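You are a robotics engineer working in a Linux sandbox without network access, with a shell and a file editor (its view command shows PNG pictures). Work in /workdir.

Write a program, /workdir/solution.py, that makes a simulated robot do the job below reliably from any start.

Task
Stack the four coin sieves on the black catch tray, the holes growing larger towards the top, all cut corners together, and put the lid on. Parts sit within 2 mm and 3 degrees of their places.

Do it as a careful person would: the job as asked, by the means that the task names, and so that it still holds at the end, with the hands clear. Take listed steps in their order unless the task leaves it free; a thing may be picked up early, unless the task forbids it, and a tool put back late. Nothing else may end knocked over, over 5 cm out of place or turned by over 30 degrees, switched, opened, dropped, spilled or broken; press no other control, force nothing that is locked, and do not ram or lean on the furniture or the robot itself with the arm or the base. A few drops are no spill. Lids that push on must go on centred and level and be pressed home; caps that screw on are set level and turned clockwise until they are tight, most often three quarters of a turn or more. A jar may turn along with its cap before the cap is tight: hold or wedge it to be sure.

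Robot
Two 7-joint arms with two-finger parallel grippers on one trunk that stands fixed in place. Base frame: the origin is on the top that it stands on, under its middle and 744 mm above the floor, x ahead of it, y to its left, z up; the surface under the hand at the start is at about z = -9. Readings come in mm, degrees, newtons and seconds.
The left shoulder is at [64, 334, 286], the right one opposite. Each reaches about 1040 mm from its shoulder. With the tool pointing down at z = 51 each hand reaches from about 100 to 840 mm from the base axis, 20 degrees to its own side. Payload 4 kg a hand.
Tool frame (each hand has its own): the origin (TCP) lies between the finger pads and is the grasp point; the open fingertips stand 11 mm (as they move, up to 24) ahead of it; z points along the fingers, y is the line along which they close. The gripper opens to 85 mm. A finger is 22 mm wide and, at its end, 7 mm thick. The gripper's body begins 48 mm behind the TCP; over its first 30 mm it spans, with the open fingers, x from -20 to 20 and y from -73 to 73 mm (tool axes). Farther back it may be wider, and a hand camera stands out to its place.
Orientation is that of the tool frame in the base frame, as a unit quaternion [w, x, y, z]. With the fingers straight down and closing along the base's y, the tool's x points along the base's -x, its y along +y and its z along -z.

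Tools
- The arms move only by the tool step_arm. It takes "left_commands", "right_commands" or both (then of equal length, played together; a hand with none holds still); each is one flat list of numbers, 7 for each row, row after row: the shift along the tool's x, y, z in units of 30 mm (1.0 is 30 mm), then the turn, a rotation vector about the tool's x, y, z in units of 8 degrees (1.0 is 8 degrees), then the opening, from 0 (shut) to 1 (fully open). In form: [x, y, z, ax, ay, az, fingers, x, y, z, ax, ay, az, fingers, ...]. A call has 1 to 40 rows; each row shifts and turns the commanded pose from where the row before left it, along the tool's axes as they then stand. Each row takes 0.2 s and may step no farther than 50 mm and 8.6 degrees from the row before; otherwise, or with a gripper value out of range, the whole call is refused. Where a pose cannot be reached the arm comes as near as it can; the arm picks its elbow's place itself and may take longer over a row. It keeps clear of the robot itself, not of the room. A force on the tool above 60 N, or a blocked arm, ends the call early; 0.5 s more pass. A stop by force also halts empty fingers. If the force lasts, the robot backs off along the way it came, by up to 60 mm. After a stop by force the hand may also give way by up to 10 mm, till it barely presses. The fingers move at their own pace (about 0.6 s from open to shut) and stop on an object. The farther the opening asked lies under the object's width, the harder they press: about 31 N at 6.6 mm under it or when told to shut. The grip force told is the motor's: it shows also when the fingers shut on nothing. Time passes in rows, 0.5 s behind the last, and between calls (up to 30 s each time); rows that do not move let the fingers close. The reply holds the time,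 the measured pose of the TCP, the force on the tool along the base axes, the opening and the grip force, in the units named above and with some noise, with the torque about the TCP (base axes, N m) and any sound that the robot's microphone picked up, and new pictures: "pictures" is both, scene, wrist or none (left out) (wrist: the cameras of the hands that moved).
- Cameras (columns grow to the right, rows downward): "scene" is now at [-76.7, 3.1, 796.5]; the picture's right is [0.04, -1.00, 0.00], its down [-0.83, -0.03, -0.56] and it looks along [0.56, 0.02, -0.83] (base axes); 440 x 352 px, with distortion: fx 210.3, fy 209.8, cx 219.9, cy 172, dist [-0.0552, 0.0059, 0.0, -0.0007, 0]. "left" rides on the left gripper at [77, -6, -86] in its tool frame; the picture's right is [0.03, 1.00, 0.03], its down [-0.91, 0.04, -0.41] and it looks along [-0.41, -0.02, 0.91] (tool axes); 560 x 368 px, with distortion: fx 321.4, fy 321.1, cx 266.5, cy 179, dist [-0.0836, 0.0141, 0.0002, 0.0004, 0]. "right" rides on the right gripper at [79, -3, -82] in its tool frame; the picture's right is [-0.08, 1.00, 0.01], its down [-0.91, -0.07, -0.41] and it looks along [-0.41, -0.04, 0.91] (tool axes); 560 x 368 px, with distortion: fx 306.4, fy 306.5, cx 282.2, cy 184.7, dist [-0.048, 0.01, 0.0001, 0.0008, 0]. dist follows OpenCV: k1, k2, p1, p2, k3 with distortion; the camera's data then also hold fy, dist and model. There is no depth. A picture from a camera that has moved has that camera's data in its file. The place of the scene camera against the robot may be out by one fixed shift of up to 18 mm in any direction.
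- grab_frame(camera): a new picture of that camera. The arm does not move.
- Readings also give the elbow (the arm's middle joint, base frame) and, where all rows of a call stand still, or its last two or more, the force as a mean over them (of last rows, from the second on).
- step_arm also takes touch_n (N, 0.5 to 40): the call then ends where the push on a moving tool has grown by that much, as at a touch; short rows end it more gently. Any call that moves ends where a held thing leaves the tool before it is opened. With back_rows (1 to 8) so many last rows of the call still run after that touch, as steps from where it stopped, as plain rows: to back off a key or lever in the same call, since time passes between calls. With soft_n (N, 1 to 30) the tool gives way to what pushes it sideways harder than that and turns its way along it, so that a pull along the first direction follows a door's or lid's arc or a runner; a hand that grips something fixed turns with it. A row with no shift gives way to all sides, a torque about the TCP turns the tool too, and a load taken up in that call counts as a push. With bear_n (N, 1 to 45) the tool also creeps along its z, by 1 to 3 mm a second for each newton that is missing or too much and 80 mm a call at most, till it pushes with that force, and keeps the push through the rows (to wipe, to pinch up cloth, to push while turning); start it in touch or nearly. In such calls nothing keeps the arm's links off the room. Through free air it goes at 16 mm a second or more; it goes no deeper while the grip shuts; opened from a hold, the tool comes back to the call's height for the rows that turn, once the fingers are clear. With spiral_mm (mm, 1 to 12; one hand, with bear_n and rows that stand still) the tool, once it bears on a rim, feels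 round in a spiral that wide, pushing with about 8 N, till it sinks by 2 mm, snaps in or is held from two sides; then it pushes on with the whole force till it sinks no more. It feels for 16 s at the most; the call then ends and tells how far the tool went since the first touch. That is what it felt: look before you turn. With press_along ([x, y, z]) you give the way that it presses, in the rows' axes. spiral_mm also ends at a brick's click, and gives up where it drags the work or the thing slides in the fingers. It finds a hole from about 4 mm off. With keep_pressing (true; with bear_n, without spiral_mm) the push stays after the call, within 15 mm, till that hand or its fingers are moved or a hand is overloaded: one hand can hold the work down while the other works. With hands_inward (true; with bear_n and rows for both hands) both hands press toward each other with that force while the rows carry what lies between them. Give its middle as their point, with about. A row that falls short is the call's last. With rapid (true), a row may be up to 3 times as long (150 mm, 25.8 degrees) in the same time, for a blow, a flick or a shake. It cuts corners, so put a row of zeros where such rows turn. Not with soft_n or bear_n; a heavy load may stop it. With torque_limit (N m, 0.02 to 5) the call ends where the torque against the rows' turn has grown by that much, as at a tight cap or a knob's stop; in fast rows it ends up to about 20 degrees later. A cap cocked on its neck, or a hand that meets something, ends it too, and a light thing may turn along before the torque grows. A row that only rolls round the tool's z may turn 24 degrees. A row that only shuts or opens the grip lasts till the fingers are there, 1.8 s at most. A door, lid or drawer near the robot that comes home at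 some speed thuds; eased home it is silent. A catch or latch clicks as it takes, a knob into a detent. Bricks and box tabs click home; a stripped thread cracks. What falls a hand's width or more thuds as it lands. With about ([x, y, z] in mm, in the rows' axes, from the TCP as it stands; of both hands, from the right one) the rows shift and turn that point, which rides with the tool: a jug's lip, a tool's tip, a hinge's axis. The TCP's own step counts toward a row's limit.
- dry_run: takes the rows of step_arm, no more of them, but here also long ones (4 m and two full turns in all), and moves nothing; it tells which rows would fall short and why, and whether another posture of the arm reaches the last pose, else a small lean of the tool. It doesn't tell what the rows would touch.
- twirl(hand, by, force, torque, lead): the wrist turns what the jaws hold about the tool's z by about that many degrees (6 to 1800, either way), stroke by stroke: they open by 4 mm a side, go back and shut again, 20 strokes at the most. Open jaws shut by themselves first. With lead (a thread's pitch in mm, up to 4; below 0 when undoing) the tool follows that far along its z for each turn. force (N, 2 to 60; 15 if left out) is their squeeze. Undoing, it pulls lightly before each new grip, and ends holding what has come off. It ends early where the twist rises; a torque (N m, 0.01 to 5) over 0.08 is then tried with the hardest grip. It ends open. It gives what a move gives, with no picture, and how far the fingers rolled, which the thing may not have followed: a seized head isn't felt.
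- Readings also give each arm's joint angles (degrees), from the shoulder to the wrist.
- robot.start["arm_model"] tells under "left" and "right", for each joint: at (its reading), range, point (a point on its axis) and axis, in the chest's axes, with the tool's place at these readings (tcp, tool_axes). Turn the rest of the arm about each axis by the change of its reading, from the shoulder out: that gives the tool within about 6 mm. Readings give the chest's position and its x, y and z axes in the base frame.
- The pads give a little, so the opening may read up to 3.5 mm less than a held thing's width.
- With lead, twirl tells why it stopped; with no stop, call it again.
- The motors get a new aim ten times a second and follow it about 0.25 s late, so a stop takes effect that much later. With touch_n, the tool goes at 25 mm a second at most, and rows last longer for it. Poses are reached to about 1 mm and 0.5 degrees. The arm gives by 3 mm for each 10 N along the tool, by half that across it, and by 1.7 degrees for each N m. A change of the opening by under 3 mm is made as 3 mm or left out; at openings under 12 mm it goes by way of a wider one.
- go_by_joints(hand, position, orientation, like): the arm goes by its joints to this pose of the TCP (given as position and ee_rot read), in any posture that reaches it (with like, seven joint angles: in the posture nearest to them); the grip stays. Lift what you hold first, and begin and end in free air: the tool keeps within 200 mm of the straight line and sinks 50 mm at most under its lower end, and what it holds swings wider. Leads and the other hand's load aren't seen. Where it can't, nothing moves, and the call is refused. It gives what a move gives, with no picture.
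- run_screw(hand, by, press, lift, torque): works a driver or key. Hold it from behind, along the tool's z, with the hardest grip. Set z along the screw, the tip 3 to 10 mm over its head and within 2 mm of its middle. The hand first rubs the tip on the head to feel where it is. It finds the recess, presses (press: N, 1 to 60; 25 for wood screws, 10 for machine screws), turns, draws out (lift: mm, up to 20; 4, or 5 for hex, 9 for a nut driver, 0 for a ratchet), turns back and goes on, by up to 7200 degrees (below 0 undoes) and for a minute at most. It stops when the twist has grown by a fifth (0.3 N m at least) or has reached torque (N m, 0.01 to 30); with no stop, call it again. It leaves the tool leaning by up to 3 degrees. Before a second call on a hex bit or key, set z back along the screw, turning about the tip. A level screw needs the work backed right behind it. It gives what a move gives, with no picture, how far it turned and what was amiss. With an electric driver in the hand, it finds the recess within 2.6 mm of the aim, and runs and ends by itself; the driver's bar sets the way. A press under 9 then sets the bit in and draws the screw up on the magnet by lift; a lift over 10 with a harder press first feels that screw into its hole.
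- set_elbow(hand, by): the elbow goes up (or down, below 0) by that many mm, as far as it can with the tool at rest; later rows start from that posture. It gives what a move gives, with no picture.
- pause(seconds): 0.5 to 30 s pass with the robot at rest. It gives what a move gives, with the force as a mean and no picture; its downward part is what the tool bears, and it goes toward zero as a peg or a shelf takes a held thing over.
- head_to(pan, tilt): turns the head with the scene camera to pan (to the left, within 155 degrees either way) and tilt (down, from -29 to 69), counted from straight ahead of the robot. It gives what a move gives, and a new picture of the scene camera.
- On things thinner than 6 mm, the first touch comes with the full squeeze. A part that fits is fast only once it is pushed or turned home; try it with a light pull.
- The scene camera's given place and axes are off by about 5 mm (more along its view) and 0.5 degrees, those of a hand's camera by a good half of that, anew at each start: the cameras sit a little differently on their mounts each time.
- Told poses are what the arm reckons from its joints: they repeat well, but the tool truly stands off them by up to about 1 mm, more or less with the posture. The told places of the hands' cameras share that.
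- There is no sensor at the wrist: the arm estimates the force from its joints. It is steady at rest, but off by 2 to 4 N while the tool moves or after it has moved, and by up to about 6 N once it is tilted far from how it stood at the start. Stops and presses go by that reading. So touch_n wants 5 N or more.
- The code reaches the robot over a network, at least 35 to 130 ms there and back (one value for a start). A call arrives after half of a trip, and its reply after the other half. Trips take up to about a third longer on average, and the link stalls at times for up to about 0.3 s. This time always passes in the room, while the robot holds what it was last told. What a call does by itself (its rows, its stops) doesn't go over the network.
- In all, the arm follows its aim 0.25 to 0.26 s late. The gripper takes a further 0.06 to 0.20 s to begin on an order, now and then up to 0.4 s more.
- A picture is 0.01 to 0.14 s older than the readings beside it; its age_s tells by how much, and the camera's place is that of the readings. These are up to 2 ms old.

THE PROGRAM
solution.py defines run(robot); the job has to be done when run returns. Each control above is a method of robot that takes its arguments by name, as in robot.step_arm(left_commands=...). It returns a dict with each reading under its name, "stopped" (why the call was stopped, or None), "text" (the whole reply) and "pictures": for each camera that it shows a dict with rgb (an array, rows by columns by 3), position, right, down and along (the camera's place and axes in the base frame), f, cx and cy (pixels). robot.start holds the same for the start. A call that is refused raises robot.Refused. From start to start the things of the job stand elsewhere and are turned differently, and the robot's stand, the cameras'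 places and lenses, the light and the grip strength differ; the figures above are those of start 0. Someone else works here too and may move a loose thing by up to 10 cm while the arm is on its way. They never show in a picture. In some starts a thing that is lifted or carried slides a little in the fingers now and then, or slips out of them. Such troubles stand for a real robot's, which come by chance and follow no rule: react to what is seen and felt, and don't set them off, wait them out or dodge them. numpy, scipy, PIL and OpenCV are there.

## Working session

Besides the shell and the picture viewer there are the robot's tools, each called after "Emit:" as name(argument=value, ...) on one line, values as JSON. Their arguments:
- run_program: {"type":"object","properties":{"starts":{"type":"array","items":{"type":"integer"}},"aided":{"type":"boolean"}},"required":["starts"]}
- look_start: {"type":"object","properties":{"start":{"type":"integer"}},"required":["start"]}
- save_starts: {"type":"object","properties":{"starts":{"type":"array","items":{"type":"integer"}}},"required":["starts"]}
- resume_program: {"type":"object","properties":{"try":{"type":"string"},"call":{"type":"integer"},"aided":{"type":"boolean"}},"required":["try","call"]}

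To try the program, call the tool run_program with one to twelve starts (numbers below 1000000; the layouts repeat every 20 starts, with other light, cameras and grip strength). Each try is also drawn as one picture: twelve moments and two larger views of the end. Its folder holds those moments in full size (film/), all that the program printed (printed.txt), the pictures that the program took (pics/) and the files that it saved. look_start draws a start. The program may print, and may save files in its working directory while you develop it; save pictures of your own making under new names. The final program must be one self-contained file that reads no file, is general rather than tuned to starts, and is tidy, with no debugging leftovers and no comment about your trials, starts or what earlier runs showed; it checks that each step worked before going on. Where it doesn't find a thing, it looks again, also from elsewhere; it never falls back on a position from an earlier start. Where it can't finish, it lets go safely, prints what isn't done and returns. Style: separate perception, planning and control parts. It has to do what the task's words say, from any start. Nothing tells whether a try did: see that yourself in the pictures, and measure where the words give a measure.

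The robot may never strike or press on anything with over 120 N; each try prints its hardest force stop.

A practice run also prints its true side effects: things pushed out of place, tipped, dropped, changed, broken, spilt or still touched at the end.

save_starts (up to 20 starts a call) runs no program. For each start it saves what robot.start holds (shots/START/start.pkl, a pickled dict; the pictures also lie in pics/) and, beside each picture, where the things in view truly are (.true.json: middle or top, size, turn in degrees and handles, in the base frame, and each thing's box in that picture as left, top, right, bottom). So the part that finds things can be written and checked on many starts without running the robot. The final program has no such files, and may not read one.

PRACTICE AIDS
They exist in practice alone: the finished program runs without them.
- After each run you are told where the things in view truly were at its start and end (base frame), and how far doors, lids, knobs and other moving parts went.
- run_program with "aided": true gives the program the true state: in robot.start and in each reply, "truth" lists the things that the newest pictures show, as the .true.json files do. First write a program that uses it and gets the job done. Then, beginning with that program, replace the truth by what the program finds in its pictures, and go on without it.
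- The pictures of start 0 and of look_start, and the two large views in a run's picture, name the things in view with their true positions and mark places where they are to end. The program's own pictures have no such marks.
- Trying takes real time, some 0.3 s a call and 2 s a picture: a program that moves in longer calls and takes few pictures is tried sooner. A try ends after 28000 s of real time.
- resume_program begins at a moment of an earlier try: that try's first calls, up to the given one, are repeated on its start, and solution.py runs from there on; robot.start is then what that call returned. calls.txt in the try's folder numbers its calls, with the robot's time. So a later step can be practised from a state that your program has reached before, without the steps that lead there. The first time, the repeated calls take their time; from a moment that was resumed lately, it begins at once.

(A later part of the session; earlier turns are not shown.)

View /workdir/tmp/all.png

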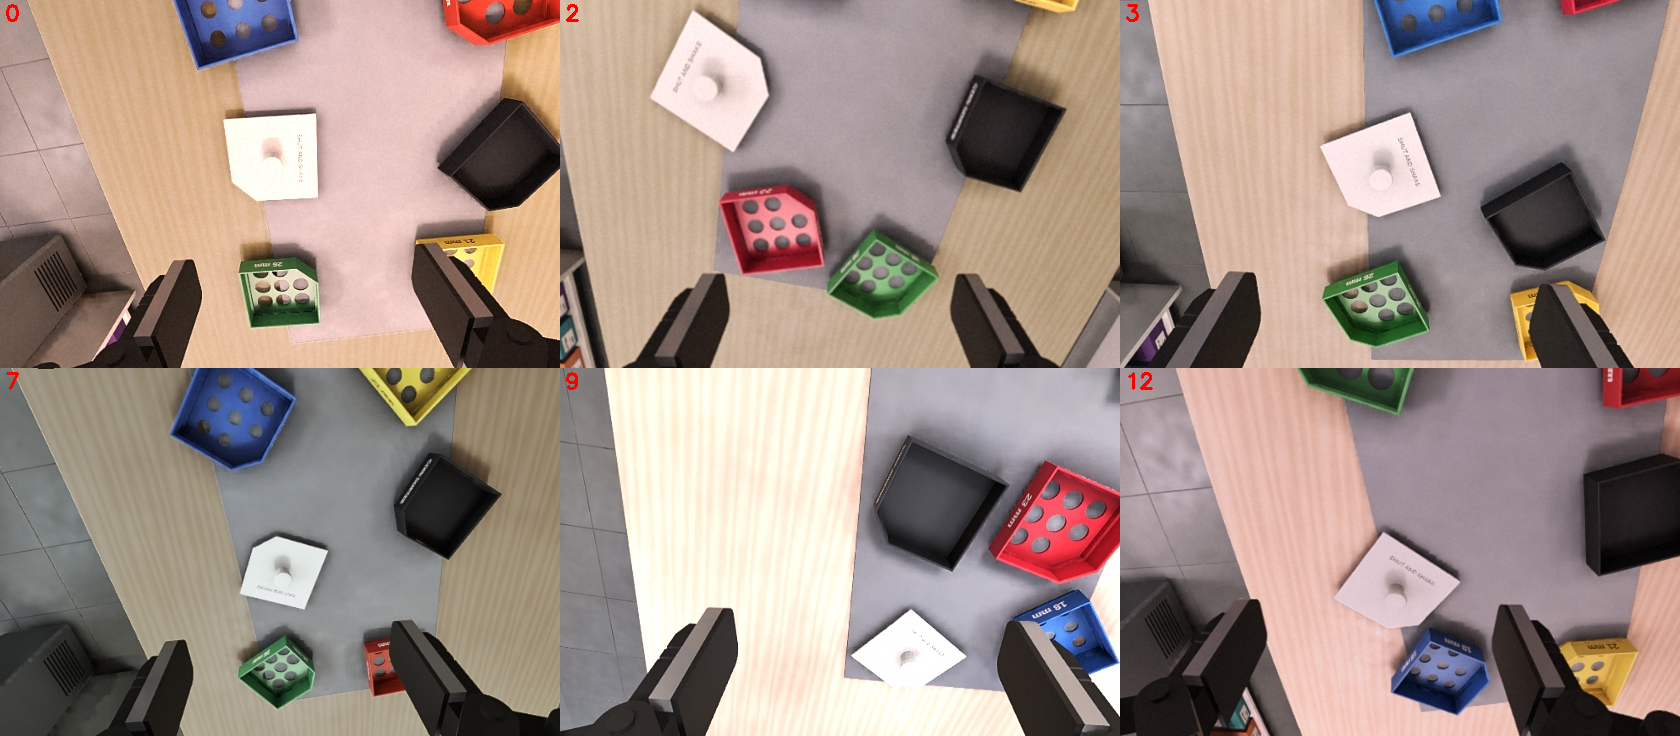

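```bash
cd /workdir; mkdir -p dev; cat > dev/base.py <<'EOF'
import pickle, numpy as np
from scipy.spatial.transform import Rotation as Rot
def pose(R,p):
    T=np.eye(4);T[:3,:3]=R;T[:3,3]=p;return T
def rz(a): return Rot.from_euler('z',a,degrees=True).as_matrix()
def ry(a): return Rot.from_euler('y',a,degrees=True).as_matrix()
def rx(a): return Rot.from_euler('x',a,degrees=True).as_matrix()
DOWN=np.diag([-1.,1,-1])
def read(r,h):
    q=r[h+'_ee_rot'];return pose(Rot.from_quat([q[1],q[2],q[3],q[0]]).as_matrix(),r[h+'_position'])
LOG=[]
class Arm:
    def __init__(s,robot,h):
        s.r=robot;s.h=h;s.T=read(robot.start,h);s.g=1.0;s.last=robot.start
    def rows(s,Ts,step=40,turn=8,T0=None):
        rows=[];A=s.T if T0 is None else T0
        for B in Ts:
            rv=Rot.from_matrix(A[:3,:3].T@B[:3,:3]).as_rotvec();d=B[:3,3]-A[:3,3]
            n=int(max(1,np.ceil(np.linalg.norm(d)/step),np.ceil(np.degrees(np.linalg.norm(rv))/turn)))
            for i in range(n):
                R=A[:3,:3]@Rot.from_rotvec(rv*i/n).as_matrix()
                rows.append([*(R.T@d/n/30),*(np.degrees(rv)/n/8),s.g])
            A=B
        return rows
    def send(s,rows,tag='',**k):
        r=s.r.step_arm(**{s.h+'_commands':[float(v) for x in rows for v in x]},**k)
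        s.last=r;s.T=read(r,s.h);LOG.append((tag,s.h,r));return r
    def go(s,*Ts,step=40,turn=8,pictures='none',tag='',hold=0,**k):
        rows=s.rows(Ts,step,turn)+[[0]*6+[s.g]]*hold
        while len(rows)>40:
            s.send(rows[:40],pictures='none',**k);rows=rows[40:]
        r=s.send(rows,tag=tag,pictures=pictures,**k)
        E=np.linalg.inv(Ts[-1])@s.T
        print(tag,s.h,'t',r['time_s'],'err',np.round(s.T[:3,3]-Ts[-1][:3,3],1),np.round(Rot.from_matrix(E[:3,:3]).as_rotvec(degrees=True),2),r['stopped'],r[s.h+'_joint angles'],r[s.h+'_force'],r[s.h+'_gripper_width'])
        return r
    def grip(s,g,n=1,tag='',pictures='none'):
        s.g=g;r=s.send([[0]*6+[g]]*n,tag=tag,pictures=pictures)
        print(tag,'grip',g,r[s.h+'_position'],r[s.h+'_gripper_width'],r[s.h+'_finger_force'],r[s.h+'_force'],r[s.h+'_ft_torque'],r['stopped']);return r
def dump(robot):
    pickle.dump({'start':dict(robot.start),'log':[(a,b,dict(c)) for a,b,c in LOG]},open('log.pkl','wb'))
EOF
cat > dev/p1.py <<'EOF'
def run(robot):
    try: main(robot)
    finally: dump(robot)
def main(robot):
    print(robot.start.get('truth'))
    a=Arm(robot,'right')
    tr=robot.start['truth']
    if isinstance(tr,dict): tr=tr['things']
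    tr={x['name'].split()[0]:x for x in tr}
    d=robot.dry_run(right_commands=[0,0,5,0,0,0,1, 0,0,0,0,0,10,1, -15,0,0,0,0,0,1]);print(d)
    d=robot.dry_run(right_commands=[0,0,5,0,0,0,1, 0,0,0,0,0,-10,1, 0,0,0,0,0,-20,1]);print(d)
    def view(c,yaw,tilt,dist,tag):
        R=rz(yaw)@DOWN@ry(tilt)
        cam=np.array([79,-3,-82.]);al=np.array([-0.3,0,0.954])
        p=np.array(c)-R@(cam+al*dist)
        print(tag,p)
        r=a.go(pose(R,p),pictures='wrist',tag=tag,hold=1)
        return r
    c=tr['blue']['centre']
    r=view(c,0,0,190,'blue0');print(r['text'])
    view(c,-60,17,170,'blue1')
    view(c,-120,0,190,'blue2')
    view(c,-180,0,190,'blue3')
    view(c,-90,0,250,'blue4')
    view(c,-90,-45,200,'blue5')
    view(c,-90,-58,200,'blue6')
    for n in ['sorter','green']:
        c=tr[n]['centre']
        view(c,-90,-58,200,n+'6')
    view(c,-90,0,250,'green4')
    c=tr['sorter']['centre']
    view(c,-90,17,170,'lid1')
    view(c,0,0,190,'lid0')
    c=tr['catch']['centre']
    view(c,0,0,190,'tray0')
    view(c,-90,17,170,'tray1')
    c=tr['red']['centre']
    view(c,-90,17,170,'red1')
EOF
cat dev/base.py dev/p1.py > solution.py
```

```text
(no output)
```

Emit:
run_program(starts=[0], aided=true)

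```text
start 0: the program ran to its end; ended at 35 s after 17 calls; force stops 0; side effects: none; picture: runs/002_start0/film.png
truly, at the start (base frame, mm): catch tray middle [520.0, 164.0, 11.0], turned 47.0 degrees; blue coin sieve middle [318.0, -144.0, 11.0], turned -80.0 degrees; yellow coin sieve middle [688.0, 126.0, 11.0], turned 1.0 degrees; red coin sieve middle [322.0, 126.0, 11.0], turned 13.0 degrees; green coin sieve middle [704.0, -128.0, 11.0], turned -179.0 degrees; sorter lid middle [497.0, -121.0, 12.0], turned -1.0 degrees; grey desk pad middle [525.0, 9.0, -7.0], turned -176.0 degrees
truly, at the end (base frame, mm): catch tray middle [520.0, 164.0, 11.0], turned 47.0 degrees; blue coin sieve middle [318.0, -144.0, 11.0], turned -80.0 degrees; yellow coin sieve middle [688.0, 126.0, 11.0], turned 1.0 degrees; red coin sieve middle [322.0, 126.0, 11.0], turned 13.0 degrees; green coin sieve middle [704.0, -128.0, 11.0], turned -179.0 degrees; sorter lid middle [497.0, -121.0, 12.0], turned -1.0 degrees; grey desk pad middle [525.0, 9.0, -7.0], turned -176.0 degrees
 0.0], [0.0, 1.0, 0.0], [0.0, 0.0, 1.0]]
head pan, tilt: [2.2, 55.8]
blue1 [ 345.70752444 -185.99084008   79.4901076 ]
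blue1 right t 4.5 err [0.9 0.3 0. ] [ 0.05  0.11 -0.01] None [-6.0, 30.5, -22.7, 124.8, -9.9, 31.7, 114.4] [0.7, 1.0, -0.9] 85.1
blue2 [ 309.59807621 -164.55255888  110.26      ]
blue2 right t 6.8 err [-0.4  0.7 -0.7] [-0.1  -0.06  0.1 ] None [49.9, 18.7, 20.3, 130.0, -11.5, 33.0, 39.0] [0.4, -0.5, -0.5] 85.1
blue3 [ 296.   -147.    110.26]
blue3 right t 9.2 err [-0.9 -0.8  0.2] [ 0.   -0.11 -0.34] None [66.4, 20.1, 36.6, 130.7, -21.2, 34.9, -13.5] [0.4, -0.4, -0.7] 85.1
blue4 [ 321.  -148.   167.5]
blue4 right t 12.4 err [-0.1  0.3  0.5] [-0.32  0.16  0.16] None [51.2, 12.6, 19.7, 122.2, -5.9, 45.8, 61.8] [0.1, 0.5, -1.4] 85.1
blue5 [321.         -80.50181105 101.36824664]
blue5 right t 14.4 err [-0.3  0.1 -1. ] [ 0.22 -0.36 -0.09] None [72.5, 52.0, 20.3, 87.3, 8.8, 81.2, 31.5] [-0.3, -0.9, -0.9] 85.1
blue6 [321.         -61.80083316  84.76812978]
blue6 right t 15.6 err [-0.1  0.   0.5] [-0.07  0.45  0.04] None [74.1, 63.6, 20.5, 74.5, 10.1, 94.1, 30.1] [0.6, -0.2, -0.8] 85.1
sorter6 [500.         -38.80083316  85.76812978]
sorter6 right t 17.4 err [ 0.6 -0.5 -0.1] [ 0.   -0.06  0.  ] None [56.9, 80.0, 23.8, 32.0, 16.5, 112.4, 47.4] [0.8, -0.7, -0.1] 85.1
green6 [707.         -45.80083316  84.76812978]
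green6 right t 19.4 err [-161.9    5.2    2.6] [-1.34  0.92 -0.09] None [55.4, 87.6, 57.3, 17.0, -10.8, 117.8, 59.2] [0.1, -0.8, -0.8] 85.1
green4 [ 707.  -132.   167.5]
green4 right t 21.8 err [-0.1  0.1  1.3] [-0.08 -0.24 -0.4 ] None [27.2, 61.6, 40.2, 35.3, -34.5, 89.9, 85.0] [-0.1, -0.4, -0.4] 85.1
lid1 [ 500.         -171.21889645   80.4901076 ]
lid1 right t 24.0 err [-0.4  0.9 -0.6] [-0.12 -0.01  0.23] None [28.7, 39.0, 29.7, 106.2, -49.4, 49.2, 121.6] [1.6, 0.9, -0.7] 85.1
lid0 [ 519.   -118.    111.26]
lid0 right t 27.1 err [0.8 0.2 0.4] [-0.11  0.   -0.11] None [33.8, 38.5, 14.9, 90.7, -11.7, 52.4, 165.2] [0.7, -0.4, -1.8] 85.1
tray0 [542.   167.   110.26]
tray0 right t 29.6 err [ 0.2  0.4 -1.2] [0.   0.11 0.  ] None [48.3, 65.1, 10.4, 33.2, -9.5, 82.3, 137.4] [1.0, 0.3, -2.0] 85.1
tray1 [523.         113.78110355  79.4901076 ]
tray1 right t 32.9 err [ 0.3 -0.1  0.8] [-0.25 -0.17  0.04] None [47.0, 50.9, 18.6, 75.0, -36.8, 51.0, 76.2] [1.1, 1.1, -1.8] 85.1
red1 [325.          75.78110355  79.4901076 ]
red1 right t 34.8 err [-0.3  0.1  0.4] [ 0.07 -0.01  0.09] None [59.7, 34.1, 14.1, 112.2, -43.5, 28.2, 78.7] [1.4, -0.4, -0.5] 85.1
```

```bash
cd /workdir; ls runs/002_start0 runs/002_start0/pics; head -c 5000 runs/002_start0/printed.txt | tail -c 3900; head -c 1500 runs/002_start0/calls.txt; cat > dev/mont.py <<'EOF'
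import pickle,cv2,numpy as np,sys
def mont(ims,n=3,out='tmp/all.png',k=1):
    ims=[cv2.resize(i,None,fx=k,fy=k,interpolation=cv2.INTER_CUBIC if k>1 else cv2.INTER_AREA) for i in ims]
    h=max(i.shape[0] for i in ims);w=max(i.shape[1] for i in ims)
    ims=[np.pad(i,((0,h-i.shape[0]),(0,w-i.shape[1]),(0,0))) for i in ims]
    while len(ims)%n: ims.append(ims[0]*0)
    cv2.imwrite(out,np.vstack([np.hstack(ims[i:i+n]) for i in range(0,len(ims),n)])[:,:,::-1])
if __name__=='__main__':
    d=pickle.load(open(sys.argv[1]+'/log.pkl','rb'));ims=[]
    for tag,h,r in d['log']:
        for c,p in r.get('pictures',{}).items():
            if len(sys.argv)>4 and tag not in sys.argv[4:]: continue
            im=p['rgb'].copy();cv2.putText(im,tag,(5,20),0,0.6,(255,0,255),1);ims.append(im)
    mont(ims,int(sys.argv[2]),k=float(sys.argv[3]))
EOF
python3 dev/mont.py runs/002_start0 3 1 blue0 blue1 blue2 blue5 blue6 sorter6 green6 lid1 lid0 tray0 tray1 red1
```

```text
runs/002_start0:
calls.txt
film
film.png
log.pkl
pics
printed.txt
solution.py

runs/002_start0/pics:
000_left.json
000_left.png
000_right.json
000_right.png
000_scene.json
000_scene.png
003_right.json
003_right.png
004_right.json
004_right.png
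005_right.json
005_right.png
007_right.json
007_right.png
008_right.json
008_right.png
010_right.json
010_right.png
011_right.json
011_right.png
012_right.json
012_right.png
013_right.json
013_right.png
015_right.json
015_right.png
016_right.json
016_right.png
017_right.json
017_right.png
019_right.json
019_right.png
020_right.json
020_right.png
022_right.json
022_right.png
ch tray', 'centre': [520.0, 164.0, 11.0], 'size': [110.0, 110.0, 32.0], 'yaw': 47.0, 'tilt': 5, 'foot_top_z': [-12.0, 33.0]}, {'name': 'blue coin sieve', 'centre': [318.0, -144.0, 11.0], 'size': [110.0, 110.0, 32.0], 'yaw': -80.0, 'tilt': 0, 'foot_top_z': [-5.0, 27.0]}, {'name': 'yellow coin sieve', 'centre': [688.0, 126.0, 11.0], 'size': [110.0, 110.0, 32.0], 'yaw': 1.0, 'tilt': 0, 'foot_top_z': [-5.0, 27.0]}, {'name': 'red coin sieve', 'centre': [322.0, 126.0, 11.0], 'size': [110.0, 110.0, 32.0], 'yaw': 13.0, 'tilt': 0, 'foot_top_z': [-5.0, 27.0]}, {'name': 'green coin sieve', 'centre': [704.0, -128.0, 11.0], 'size': [110.0, 110.0, 32.0], 'yaw': -179.0, 'tilt': 0, 'foot_top_z': [-5.0, 27.0]}, {'name': 'sorter lid', 'centre': [497.0, -121.0, 12.0], 'size': [110.0, 110.0, 34.0], 'yaw': -1.0, 'tilt': 0, 'foot_top_z': [-5.0, 29.0]}, {'name': 'grey desk pad', 'centre': [525.0, 9.0, -7.0], 'size': [611.0, 307.0, 4.0], 'yaw': -176.0, 'tilt': 0, 'foot_top_z': [-9.0, -5.0]}], 'pictures': {}}
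{'stopped': None, 'text': 'right hand would fall short: row 3 (row 3: joint 6, 7 at its end (1 is at the shoulder); short by 1.0 mm and 148.0 degrees; another posture of the arm reaches the last pose)', 'right hand would fall short': 'row 3 (row 3: joint 6, 7 at its end (1 is at the shoulder); short by 1.0 mm and 148.0 degrees; another posture of the arm reaches the last pose)', 'truth': [{'name': 'catch tray', 'centre': [520.0, 164.0, 11.0], 'size': [110.0, 110.0, 32.0], 'yaw': 47.0, 'tilt': 5, 'foot_top_z': [-12.0, 33.0]}, {'name': 'blue coin sieve', 'centre': [318.0, -144.0, 11.0], 'size': [110.0, 110.0, 32.0], 'yaw': -80.0, 'tilt': 0, 'foot_top_z': [-5.0, 27.0]}, {'name': 'yellow coin sieve', 'centre': [688.0, 126.0, 11.0], 'size': [110.0, 110.0, 32.0], 'yaw': 1.0, 'tilt': 0, 'foot_top_z': [-5.0, 27.0]}, {'name': 'red coin sieve', 'centre': [322.0, 126.0, 11.0], 'size': [110.0, 110.0, 32.0], 'yaw': 13.0, 'tilt': 0, 'foot_top_z': [-5.0, 27.0]}, {'name': 'green coin sieve', 'centre': [704.0, -128.0, 11.0], 'size': [110.0, 110.0, 32.0], 'yaw': -179.0, 'tilt': 0, 'foot_top_z': [-5.0, 27.0]}, {'name': 'sorter lid', 'centre': [497.0, -121.0, 12.0], 'size': [110.0, 110.0, 34.0], 'yaw': -1.0, 'tilt': 0, 'foot_top_z': [-5.0, 29.0]}, {'name': 'grey desk pad', 'centre': [525.0, 9.0, -7.0], 'size': [611.0, 307.0, 4.0], 'yaw': -176.0, 'tilt': 0, 'foot_top_z': [-9.0, -5.0]}], 'pictures': {}}
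blue0 [ 340.   -141.    110.26]
blue0 right t 2.1 err [-0.5 -0.4  0. ] [ 0.   -0.11  0.  ] None [13.1, 24.5, -27.0, 122.4, 18.3, 36.9, 127.2] [1.1, 0.2, -1.1] 85.1
time_s: 2.1
left_position: [475.0, 332.1, 272.2]
left_ee_rot: [0.0, 0.0, 1.0, -0.002]
left_force: [0.3, 0.0, -0.3]
left_ft_torque: [0.0, 0.03, -0.01]
left_gripper_width: 85.1
left_finger_force: 0.0
left_joint angles: [44.4, 25.4, 66.0, 95.0, -24.0, 75.5, -154.2]
left_elbow: [198.9, 207.1, 662.9]
right_position: [339.5, -141.4, 110.3]
right_ee_rot: [0.001, 0.0, 1.0, 0.0]
right_force: [1.1, 0.2, -1.1]
right_ft_torque: [0.11, 0.2, -0.03]
right_gripper_width: 85.1
right_finger_force: 0.0
right_joint angles: [13.1, 24.5, -27.0, 122.4, 18.3, 36.9, 127.2]
right_elbow: [229.2, -297.1, 670.1]
right joints allow a turn about the tool's z of: [360.0, -100.0]
chest position: [0.0, -0.0, 285.8]
chest axes: [[1.0, 0.0, 0.0], [0.0, 1.0, 0.0], [0.0, 0.0, 1.0]]
head pan, tilt: [2.2, 55.8]
blue1 [ 345.70752444 -185.99084008   79.4901076 ]
blue1 right t 4.5 err [0.9 0.3 0. ] [ 0.05  0.11 -0.01] None [-6.0, 30.5, -22.7, 124.8, -9.9, 31.7, 114.4] [0.7, 1.0, -0.9] 85.1
blue2 [ 309.59807621 -164.55255888  110.26      ]
blue2 right t 6.8 err [-0.4  0.7 -0.7] [-0.1  -0.06  0.1 ] None [49.9, 18.7, 20.3, 130.0, -11.5, 33.0, 39.0] [0.4, -0.5, -0.5] 85.1
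blue3 [ 296.   -147.    110.26]
blue3 right t 9.2 err [-0.9 -0.8  0.2] [ 0.   -0.11 -0.34] None [66.4, 20.1, 36.6, 130.7, -21.2, 34.9, -13.5] [0.4, -0.4, -0.7] 85.1
blue4 [ 321.  -148.   1 0.1 s dry_run
2 0.1 s dry_run
3 2.1 s step_arm
4 4.5 s step_arm
5 6.8 s step_arm
6 9.2 s step_arm
7 12.4 s step_arm
8 14.4 s step_arm
9 15.6 s step_arm
10 17.4 s step_arm
11 19.4 s step_arm
12 21.8 s step_arm
13 24.0 s step_arm
14 27.1 s step_arm
15 29.6 s step_arm
16 32.9 s step_arm
17 34.8 s step_arm
```

View /workdir/tmp/all.png

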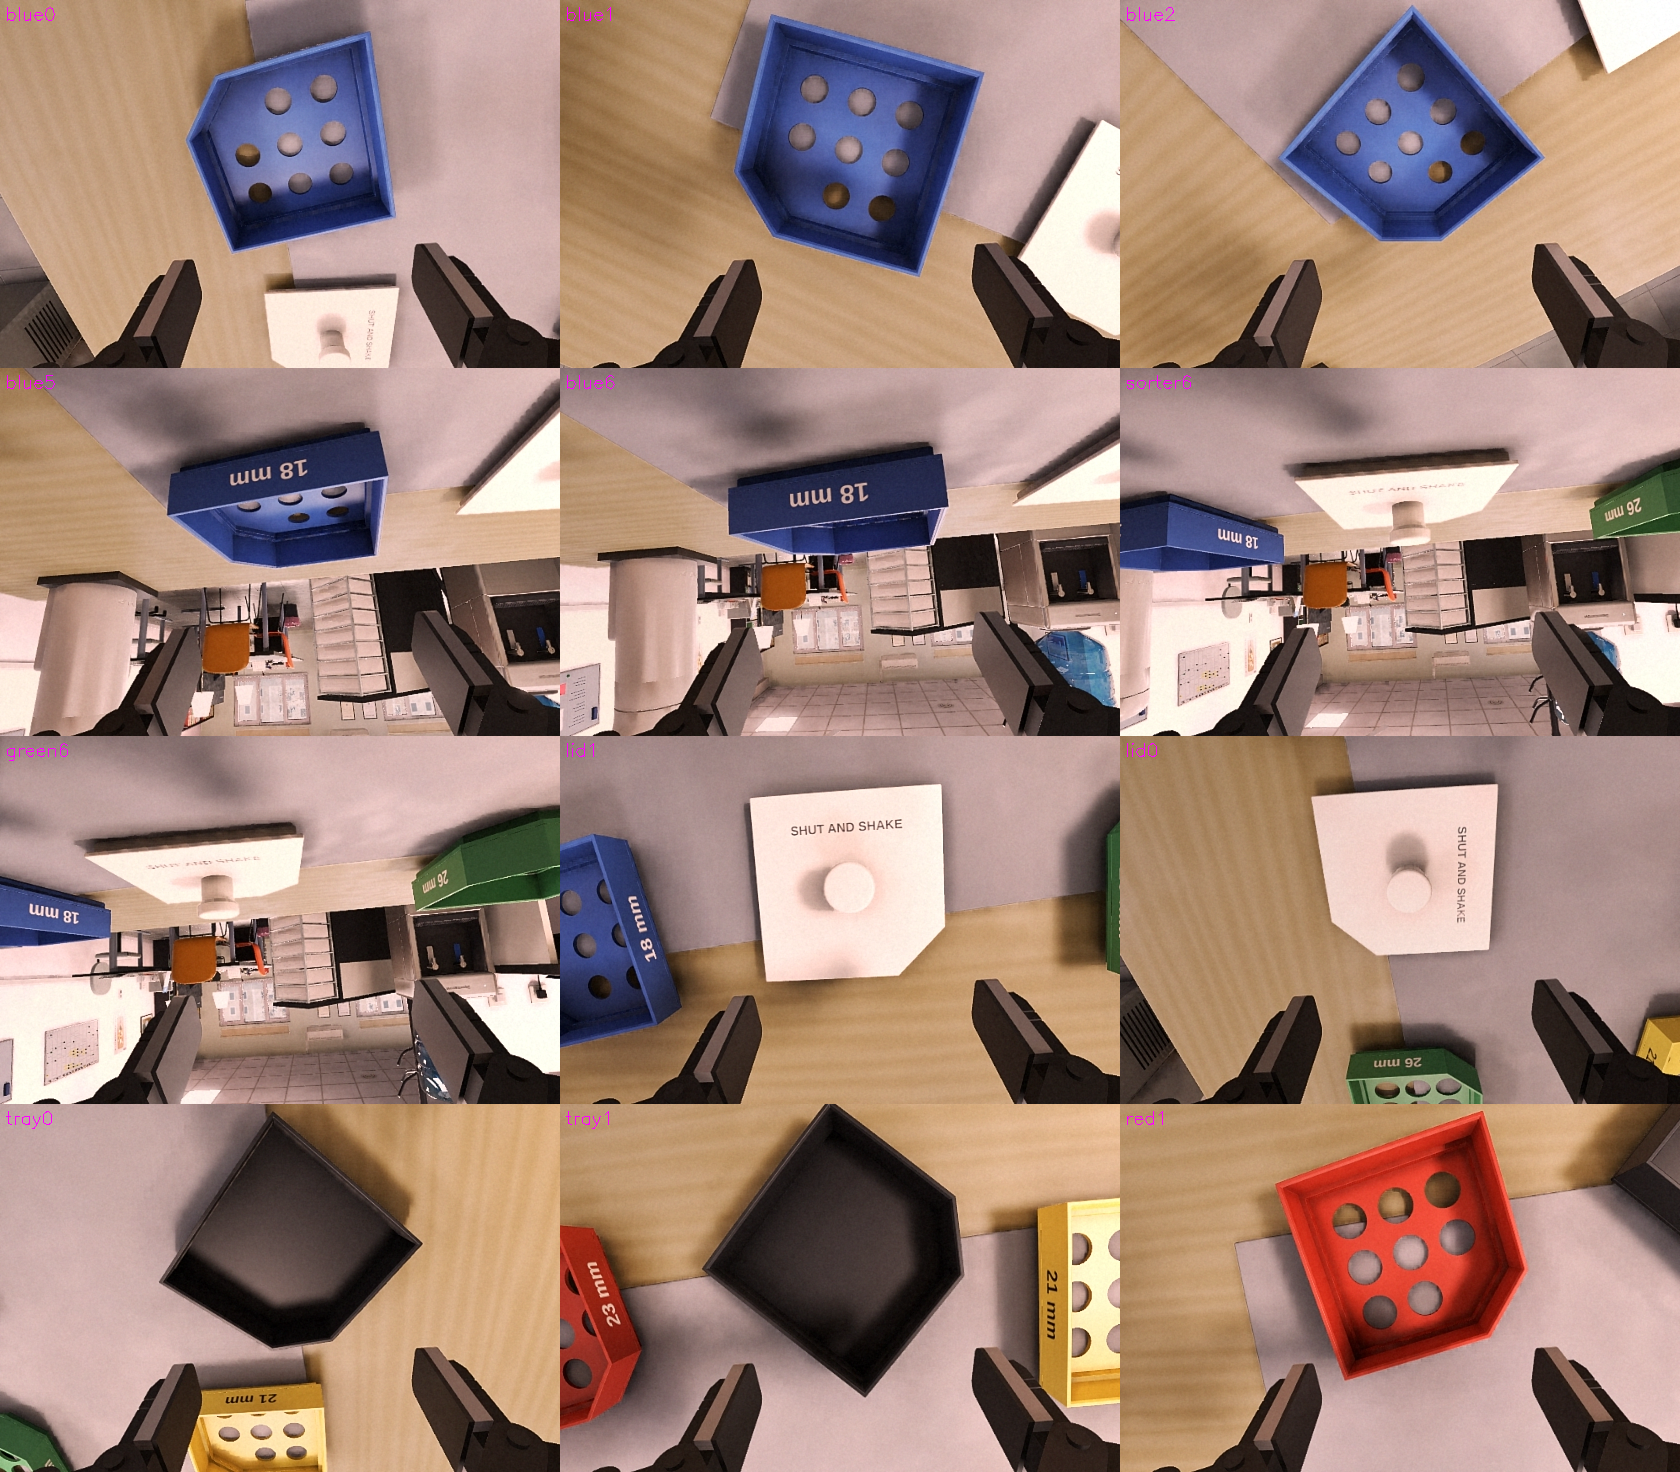

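```bash
cd /workdir; cat > tmp/z.py <<'EOF'
import sys;sys.path.insert(0,'dev')
from mont import *
d=pickle.load(open('runs/002_start0/log.pkl','rb'))
P={t:r['pictures']['right'] for t,h,r in d['log'] if r['pictures']}
g=lambda im:(255*(im/255.)**0.6).astype(np.uint8)
mont([g(P['blue6']['rgb'][60:200,150:410]),P['sorter6']['rgb'][60:200,150:410],g(P['blue1']['rgb'][0:140,170:430]),g(P['blue1']['rgb'][140:280,170:430]),g(P['tray0']['rgb'][0:140,160:420]),g(P['tray0']['rgb'][120:260,160:420])],2,k=3.6)
EOF
python3 tmp/z.py
```

```text
(no output)
```

View /workdir/tmp/all.png

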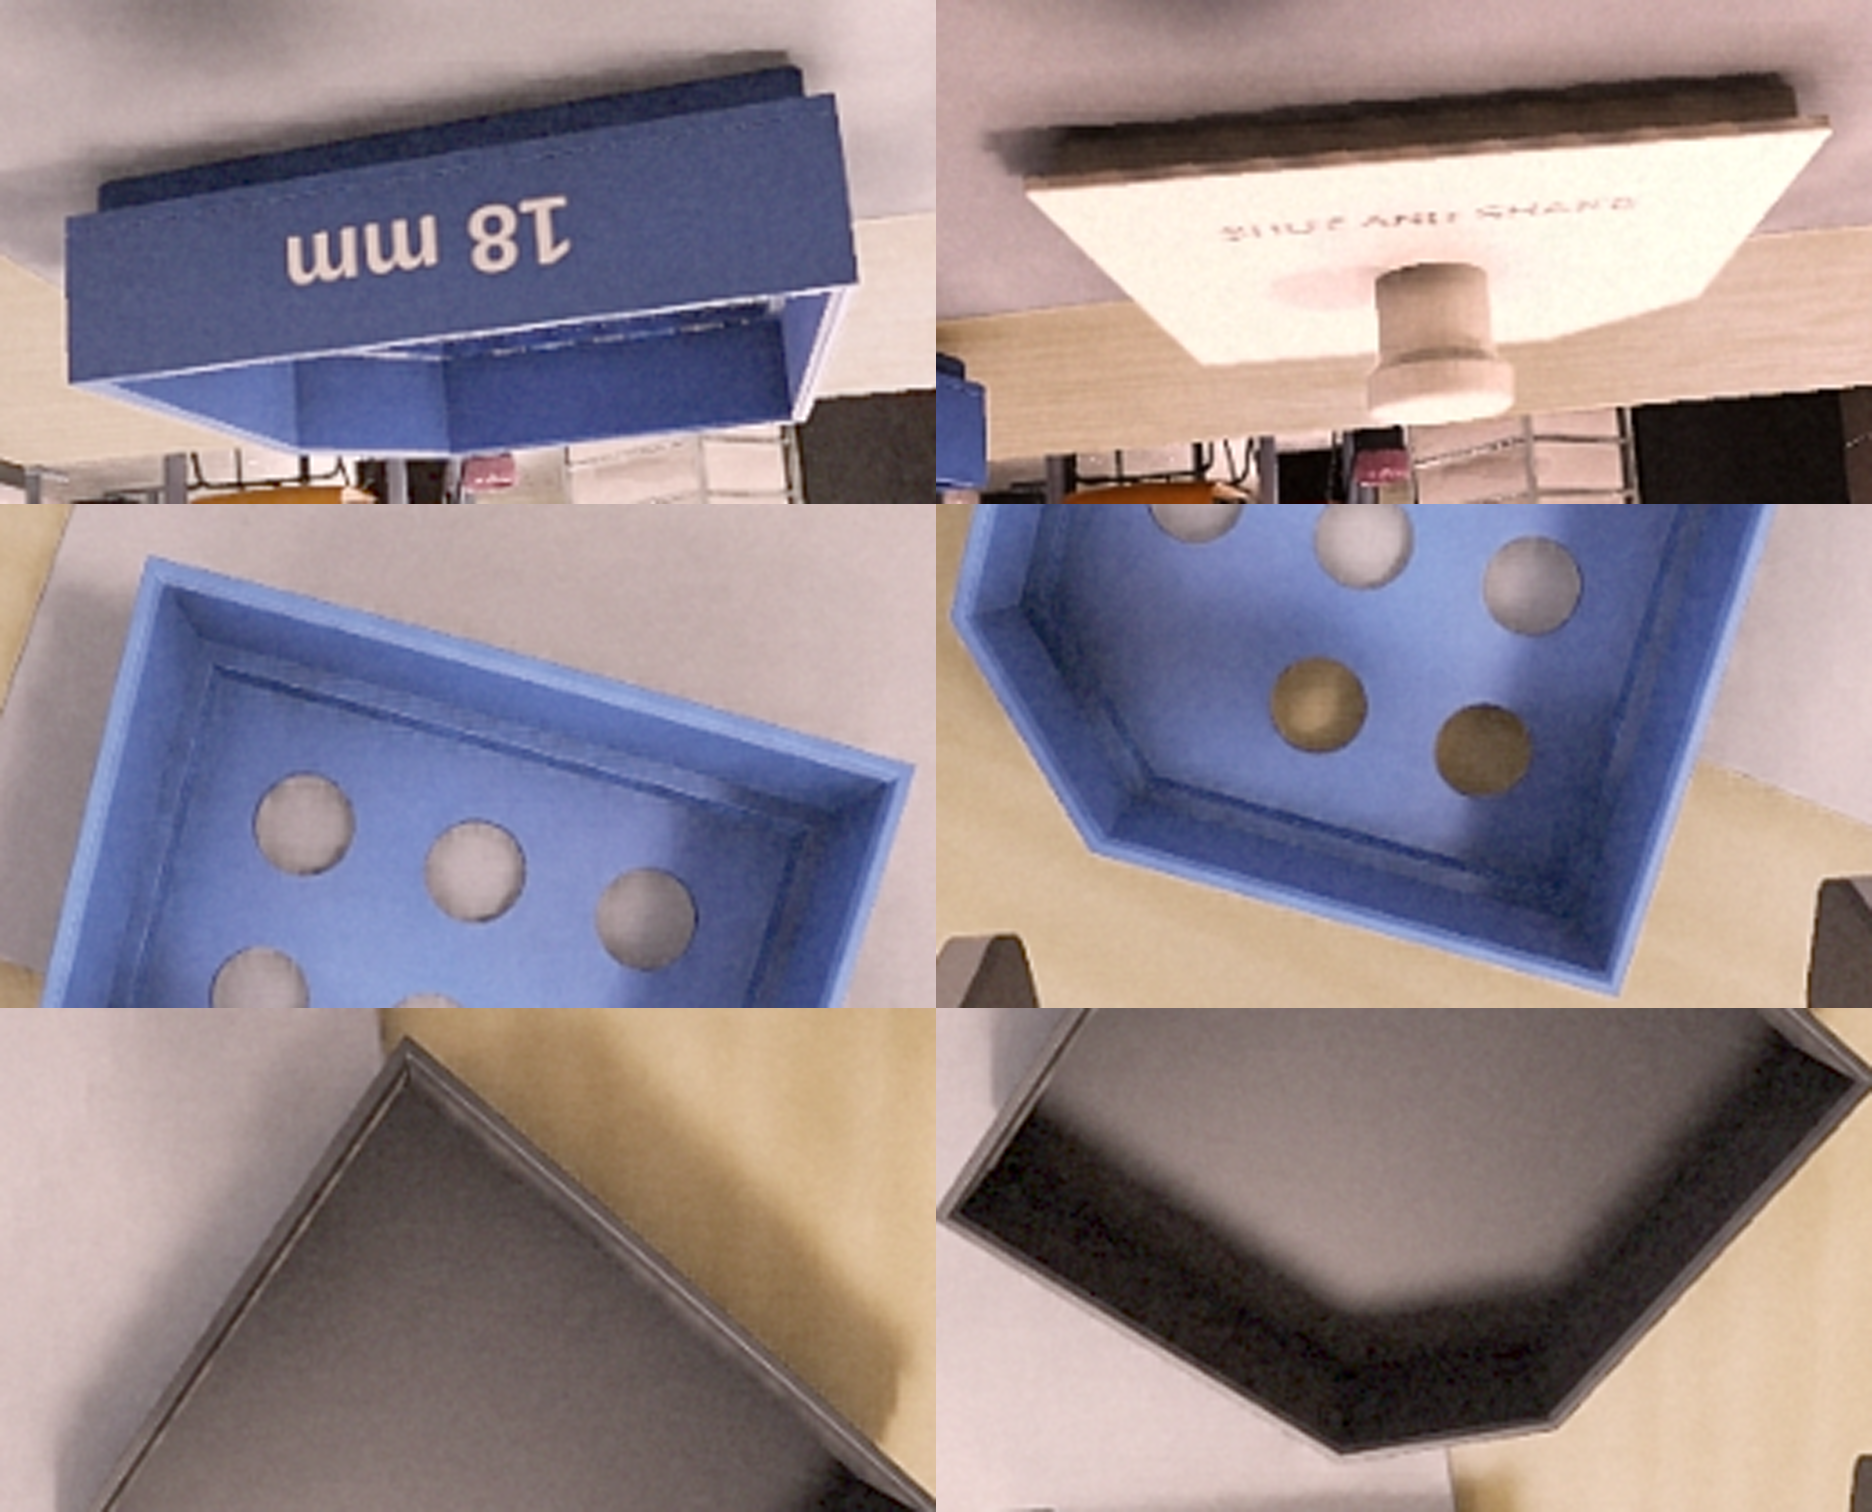

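```bash
cd /workdir; cat > tmp/geo.py <<'EOF'
import sys;sys.path.insert(0,'dev')
from mont import *
from base import *
from scipy.optimize import least_squares
d=pickle.load(open('runs/002_start0/log.pkl','rb'))
P={t:r['pictures']['right'] for t,h,r in d['log'] if r['pictures']}
def ex(v): return pose(Rot.from_rotvec(v[3:],degrees=True).as_matrix(),v[:3])
def camT(p): return pose(Rot.from_matrix(np.c_[p['right'],p['down'],p['along']]).as_matrix(),p['position'])
def proj(p,C,X):
    Y=(X-C[:3,3])@C[:3,:3];x,y=Y[:,0]/Y[:,2],Y[:,1]/Y[:,2];k1,k2,p1,p2,k3=p['dist'];r=x*x+y*y;g=1+k1*r+k2*r*r
    return np.c_[p['f']*(x*g+2*p1*x*y+p2*(r+2*x*x))+p['cx'],p['fy']*(y*g+p1*(r+2*y*y)+2*p2*x*y)+p['cy']]
def poly(g,ins=0):
    h=55-ins;c=55-g['cut']-ins*0.41421
    return np.array([[h,-c],[h,h],[-h,h],[-h,-h],[c,-h]])
def model(g,kind):
    X=[];Tn=[];N=[];K=[]
    t=np.linspace(.08,.92,20)[:,None]
    def ring(ins,z,k):
        V=poly(g,ins)
        for i in range(5):
            a,b=V[i],V[(i+1)%5];u=(b-a)/np.linalg.norm(b-a)
            X.append(np.c_[a+t*(b-a),np.full(20,z)]);Tn.append(np.tile([*u,0],(20,1)));N.append(np.tile([u[1],-u[0],0],(20,1)));K.extend([k]*20)
    ring(0,0,0);ring(0,-(g['wall'] if kind!='lid' else g['plate']),1)
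    if kind in ('blue','red','green'):
        a=np.arange(16)*np.pi/8
        for i in (-1,0,1):
            for j in (-1,0,1):
                if (i,j)==(1,-1): continue
                for k,z in ((2,-g['floor']),(3,-g['under'])):
                    X.append(np.c_[g['ox']+i*g['pitch']+g[kind]/2*np.cos(a),g['oy']+j*g['pitch']+g[kind]/2*np.sin(a),np.full(16,z)]);Tn.append(np.c_[-np.sin(a),np.cos(a),0*a]);N.append(-np.c_[np.cos(a),np.sin(a),0*a]);K.extend([k]*16)
    return np.vstack(X),np.vstack(Tn),np.vstack(N),np.array(K)
g=dict(cut=27,wall=25,plate=2,floor=30,under=32,pitch=30,blue=18,red=23,green=26,ox=0,oy=0)
parts={'blue':pose(rz(-80),[318,-144,27]),'red':pose(rz(13),[322,126,27]),'green':pose(rz(-179),[704,-128,27]),'lid':pose(rz(-1),[497,-121,4]),'tray':pose(rx(-4)@rz(47),[520,165,27])}
obs=[('blue%d'%i,'blue') for i in range(7)]+[('red1','red'),('green4','green'),('lid0','lid'),('lid1','lid'),('sorter6','lid'),('green6','lid'),('tray0','tray'),('tray1','tray')]
names=list(parts);gk=list(g)
x=np.zeros(6+6*len(parts)+len(g)+6*len(obs))
def unpack(x):
    return ex(x[:6]),{n:parts[n]@ex(x[6+6*i:12+6*i]) for i,n in enumerate(names)},{k:g[k]+x[36+i] for i,k in enumerate(gk)},x[36+len(g):].reshape(-1,6)
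for it,rng in enumerate([9,6,4,3,2,2]):
    E,PP,G,V=unpack(x);M=[];ims=[]
    for (t,n),v in zip(obs,V):
        p=P[t];C=camT(p)@E@ex(v);X,Tn,N,K=model(G,n);T=PP[n];Cl=np.linalg.inv(T)@C;c=Cl[:3,3]
        front=((c-X)*N).sum(1)>0
        ok=np.where(K%2==0,~front,front)
        if t[-1] in '56': ok|=K==0
        Q=X+(c-X)*((0-X[:,2])/(c[2]-X[:,2]))[:,None]
        ok&=(K<2)|((abs(Q[:,:2]).max(1)<50)&(Q[:,0]-Q[:,1]<75))
        if t[-1] in '56': ok&=K<2
        u=proj(p,Cl,X);w=proj(p,Cl,X+Tn*.1)-u;w/=np.linalg.norm(w,axis=1)[:,None];nn=np.c_[w[:,1],-w[:,0]]
        s=np.arange(-rng-1,rng+1.01,.25);S=(u[:,None]+s[None,:,None]*nn[:,None]).astype(np.float32)
        im=cv2.GaussianBlur(p['rgb'].astype(np.float32),(0,0),.7)
        pr=cv2.remap(im,S[...,0],S[...,1],cv2.INTER_CUBIC);gr=np.linalg.norm(pr[:,4:]-pr[:,:-4],axis=2);k=gr.argmax(1)
        ok&=(k>0)&(k<gr.shape[1]-1)&(gr.max(1)>8)&(u[:,0]>5)&(u[:,0]<555)&(u[:,1]>5)&(u[:,1]<363)
        q=u+nn*s[2:-2][k][:,None];M.append((ok,q[ok],nn[ok]))
        o=cv2.resize(p['rgb'],None,fx=2,fy=2)
        for a in u[ok]: cv2.circle(o,tuple(int(round(z*2+.5)) for z in a),1,(0,255,0),-1)
        ims.append(o[:600,250:900])
    def res(x,split=False):
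        E,PP,G,V=unpack(x);R=[]
        for (t,n),v,(ok,q,nn) in zip(obs,V,M):
            p=P[t];R.append(((proj(p,np.linalg.inv(PP[n])@camT(p)@E@ex(v),model(G,n)[0][ok])-q)*nn).sum(1))
        if split: return R
        return np.concatenate(R+[(V/[.4,.4,.4,.1,.1,.1]).ravel()*.5,x[:6]/[3,3,3,.3,.3,.3]*.5])
    x=least_squares(res,x,loss='soft_l1',f_scale=.5,max_nfev=8).x
E,PP,G,V=unpack(x);np.set_printoptions(precision=2,suppress=True)
print(x[:6],{k:round(float(v),2) for k,v in G.items()});print(V)
for n,T in PP.items(): print(n,T[:3,3],Rot.from_matrix(T[:3,:3]).as_euler('ZYX',degrees=True))
print([(o[0],round(float(np.median(abs(r))),2)) for o,r in zip(obs,res(x,True))])
def back(t,n,uv,axis,val):
    i=[o[0] for o in obs].index(t);p=P[t];C=np.linalg.inv(PP[n])@camT(p)@E@ex(V[i])
    xy=cv2.undistortPoints(np.array([[uv]],float),np.array([[p['f'],0,p['cx']],[0,p['fy'],p['cy']],[0,0,1]]),p['dist']).ravel()
    r=C[:3,:3]@[*xy,1];return C[:3,3]+r*(val-C[axis,3])/r[axis]
z=lambda a,b:(150+(a+.5)/3.6-.5,60+(b+.5)/3.6-.5)
for a in [(800,72),(803,95),(793,65),(100,188),(99,208),(108,181)]: print('foot',back('blue6','blue',z(*a),0,-51.3))
for a in [(834,94),(858,282),(66,217),(70,382)]: print('wall',back('blue6','blue',z(*a),0,-55))
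for a in [(1377,290),(1489,283),(1379,345),(1492,340),(1367,378),(1513,372),(1368,407),(1515,400)]: print('knob',back('sorter6','lid',z(a[0]-936,a[1]),1,0))
for a in [(1794,85),(1797,113),(1782,74)]: print('lidfoot',back('sorter6','lid',z(a[0]-936,a[1]),1,51.3))
for a in [(1830,117),(1831,128)]: print('lidfoot',back('sorter6','lid',z(a[0]-936,a[1]),1,55))
z=lambda a,b:(170+(a+.5)/3.6-.5,(b-504+.5)/3.6-.5)
for a,h in [((148,555),0),((168,586),-2),((893,780),-2),((915,766),0),((192,632),-23),((215,668),-30)]: print('in',back('blue1','blue',z(*a),2,h))
mont(ims[:12],4,k=.7)
EOF
time python3 tmp/geo.py
```

```text
[ 2.54  0.6  -3.02  0.07  0.16 -0.15] {'cut': 28.89, 'wall': 27.46, 'plate': 0.01, 'floor': 30.48, 'under': 31.58, 'pitch': 30.13, 'blue': 17.4, 'red': 22.16, 'green': 25.13, 'ox': -1.19, 'oy': 1.03}
[[-0.3  -0.56  0.27  0.06 -0.26 -0.02]
 [ 0.01  0.06  0.84 -0.51  0.02  0.02]
 [-1.58 -0.27  0.33 -0.06  0.85  0.22]
 [ 1.48 -1.46 -0.95  0.06  0.1  -0.02]
 [ 0.26  0.67 -0.38 -0.06  0.11  0.03]
 [-0.07  1.46 -2.64  0.58 -0.14 -0.28]
 [-0.2  -0.11 -6.63  0.5  -0.01 -0.14]
 [-0.    0.    0.    0.   -0.   -0.  ]
 [ 0.   -0.   -0.    0.   -0.   -0.  ]
 [ 0.4   0.25  0.16  0.    0.12  0.03]
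 [ 0.04 -0.11  0.22  0.01 -0.04 -0.03]
 [-0.27  0.21  0.28 -0.07 -0.04  0.04]
 [-0.06  0.15  0.08 -0.05 -0.01  0.05]
 [-0.02 -0.12 -4.88 -0.05 -0.03 -0.06]
 [ 0.38 -0.06  0.48  0.06 -0.04  0.04]]
blue [ 317.84 -147.39   23.1 ] [-79.56   0.51  -0.04]
red [318.51 126.4   25.73] [13.7  -6.48 -2.  ]
green [ 703.11 -127.86   22.35] [-179.02   -0.74    1.1 ]
lid [ 496.09 -120.33    4.35] [-0.97  0.26 -0.2 ]
tray [519.66 165.58  27.18] [47.58  2.94 -2.73]
[('blue0', 0.26), ('blue1', 0.46), ('blue2', 0.33), ('blue3', 0.28), ('blue4', 0.24), ('blue5', 0.3), ('blue6', 0.26), ('red1', 0.55), ('green4', 0.23), ('lid0', 0.06), ('lid1', 0.25), ('sorter6', 0.21), ('green6', 0.03), ('tray0', 0.45), ('tray1', 0.25)]
foot [-51.3   54.84 -33.18]
foot [-51.3   54.86 -29.65]
foot [-51.3   54.01 -34.4 ]
foot [-51.3  -56.12 -32.96]
foot [-51.3  -56.32 -29.53]
foot [-51.3  -54.64 -33.93]
wall [-55.    58.56 -27.43]
wall [-55.    58.58  -0.51]
wall [-55.   -60.02 -27.26]
wall [-55.   -59.38  -0.01]
knob [-10.15   0.     1.36]
knob [10.46  0.    1.63]
knob [-10.43   0.    11.73]
knob [10.16  0.   12.37]
knob [-13.    0.   17.7]
knob [13.48  0.   18.57]
knob [-13.15   0.    23.06]
knob [13.42  0.   23.74]
lidfoot [51.97 51.3  -8.38]
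lidfoot [51.87 51.3  -4.22]
lidfoot [ 50.51  51.3  -10.13]
lidfoot [54.88 55.   -1.69]
lidfoot [54.81 55.   -0.11]
in [-57.78 -54.91   0.  ]
in [-54.99 -51.78  -2.  ]
in [-55.77  55.2   -2.  ]
in [-57.83  56.95   0.  ]
in [-55.31 -53.17 -23.  ]
in [-52.48 -50.05 -30.  ]
real	0m56.946s
user	1m0.853s
sys	0m0.267s
```

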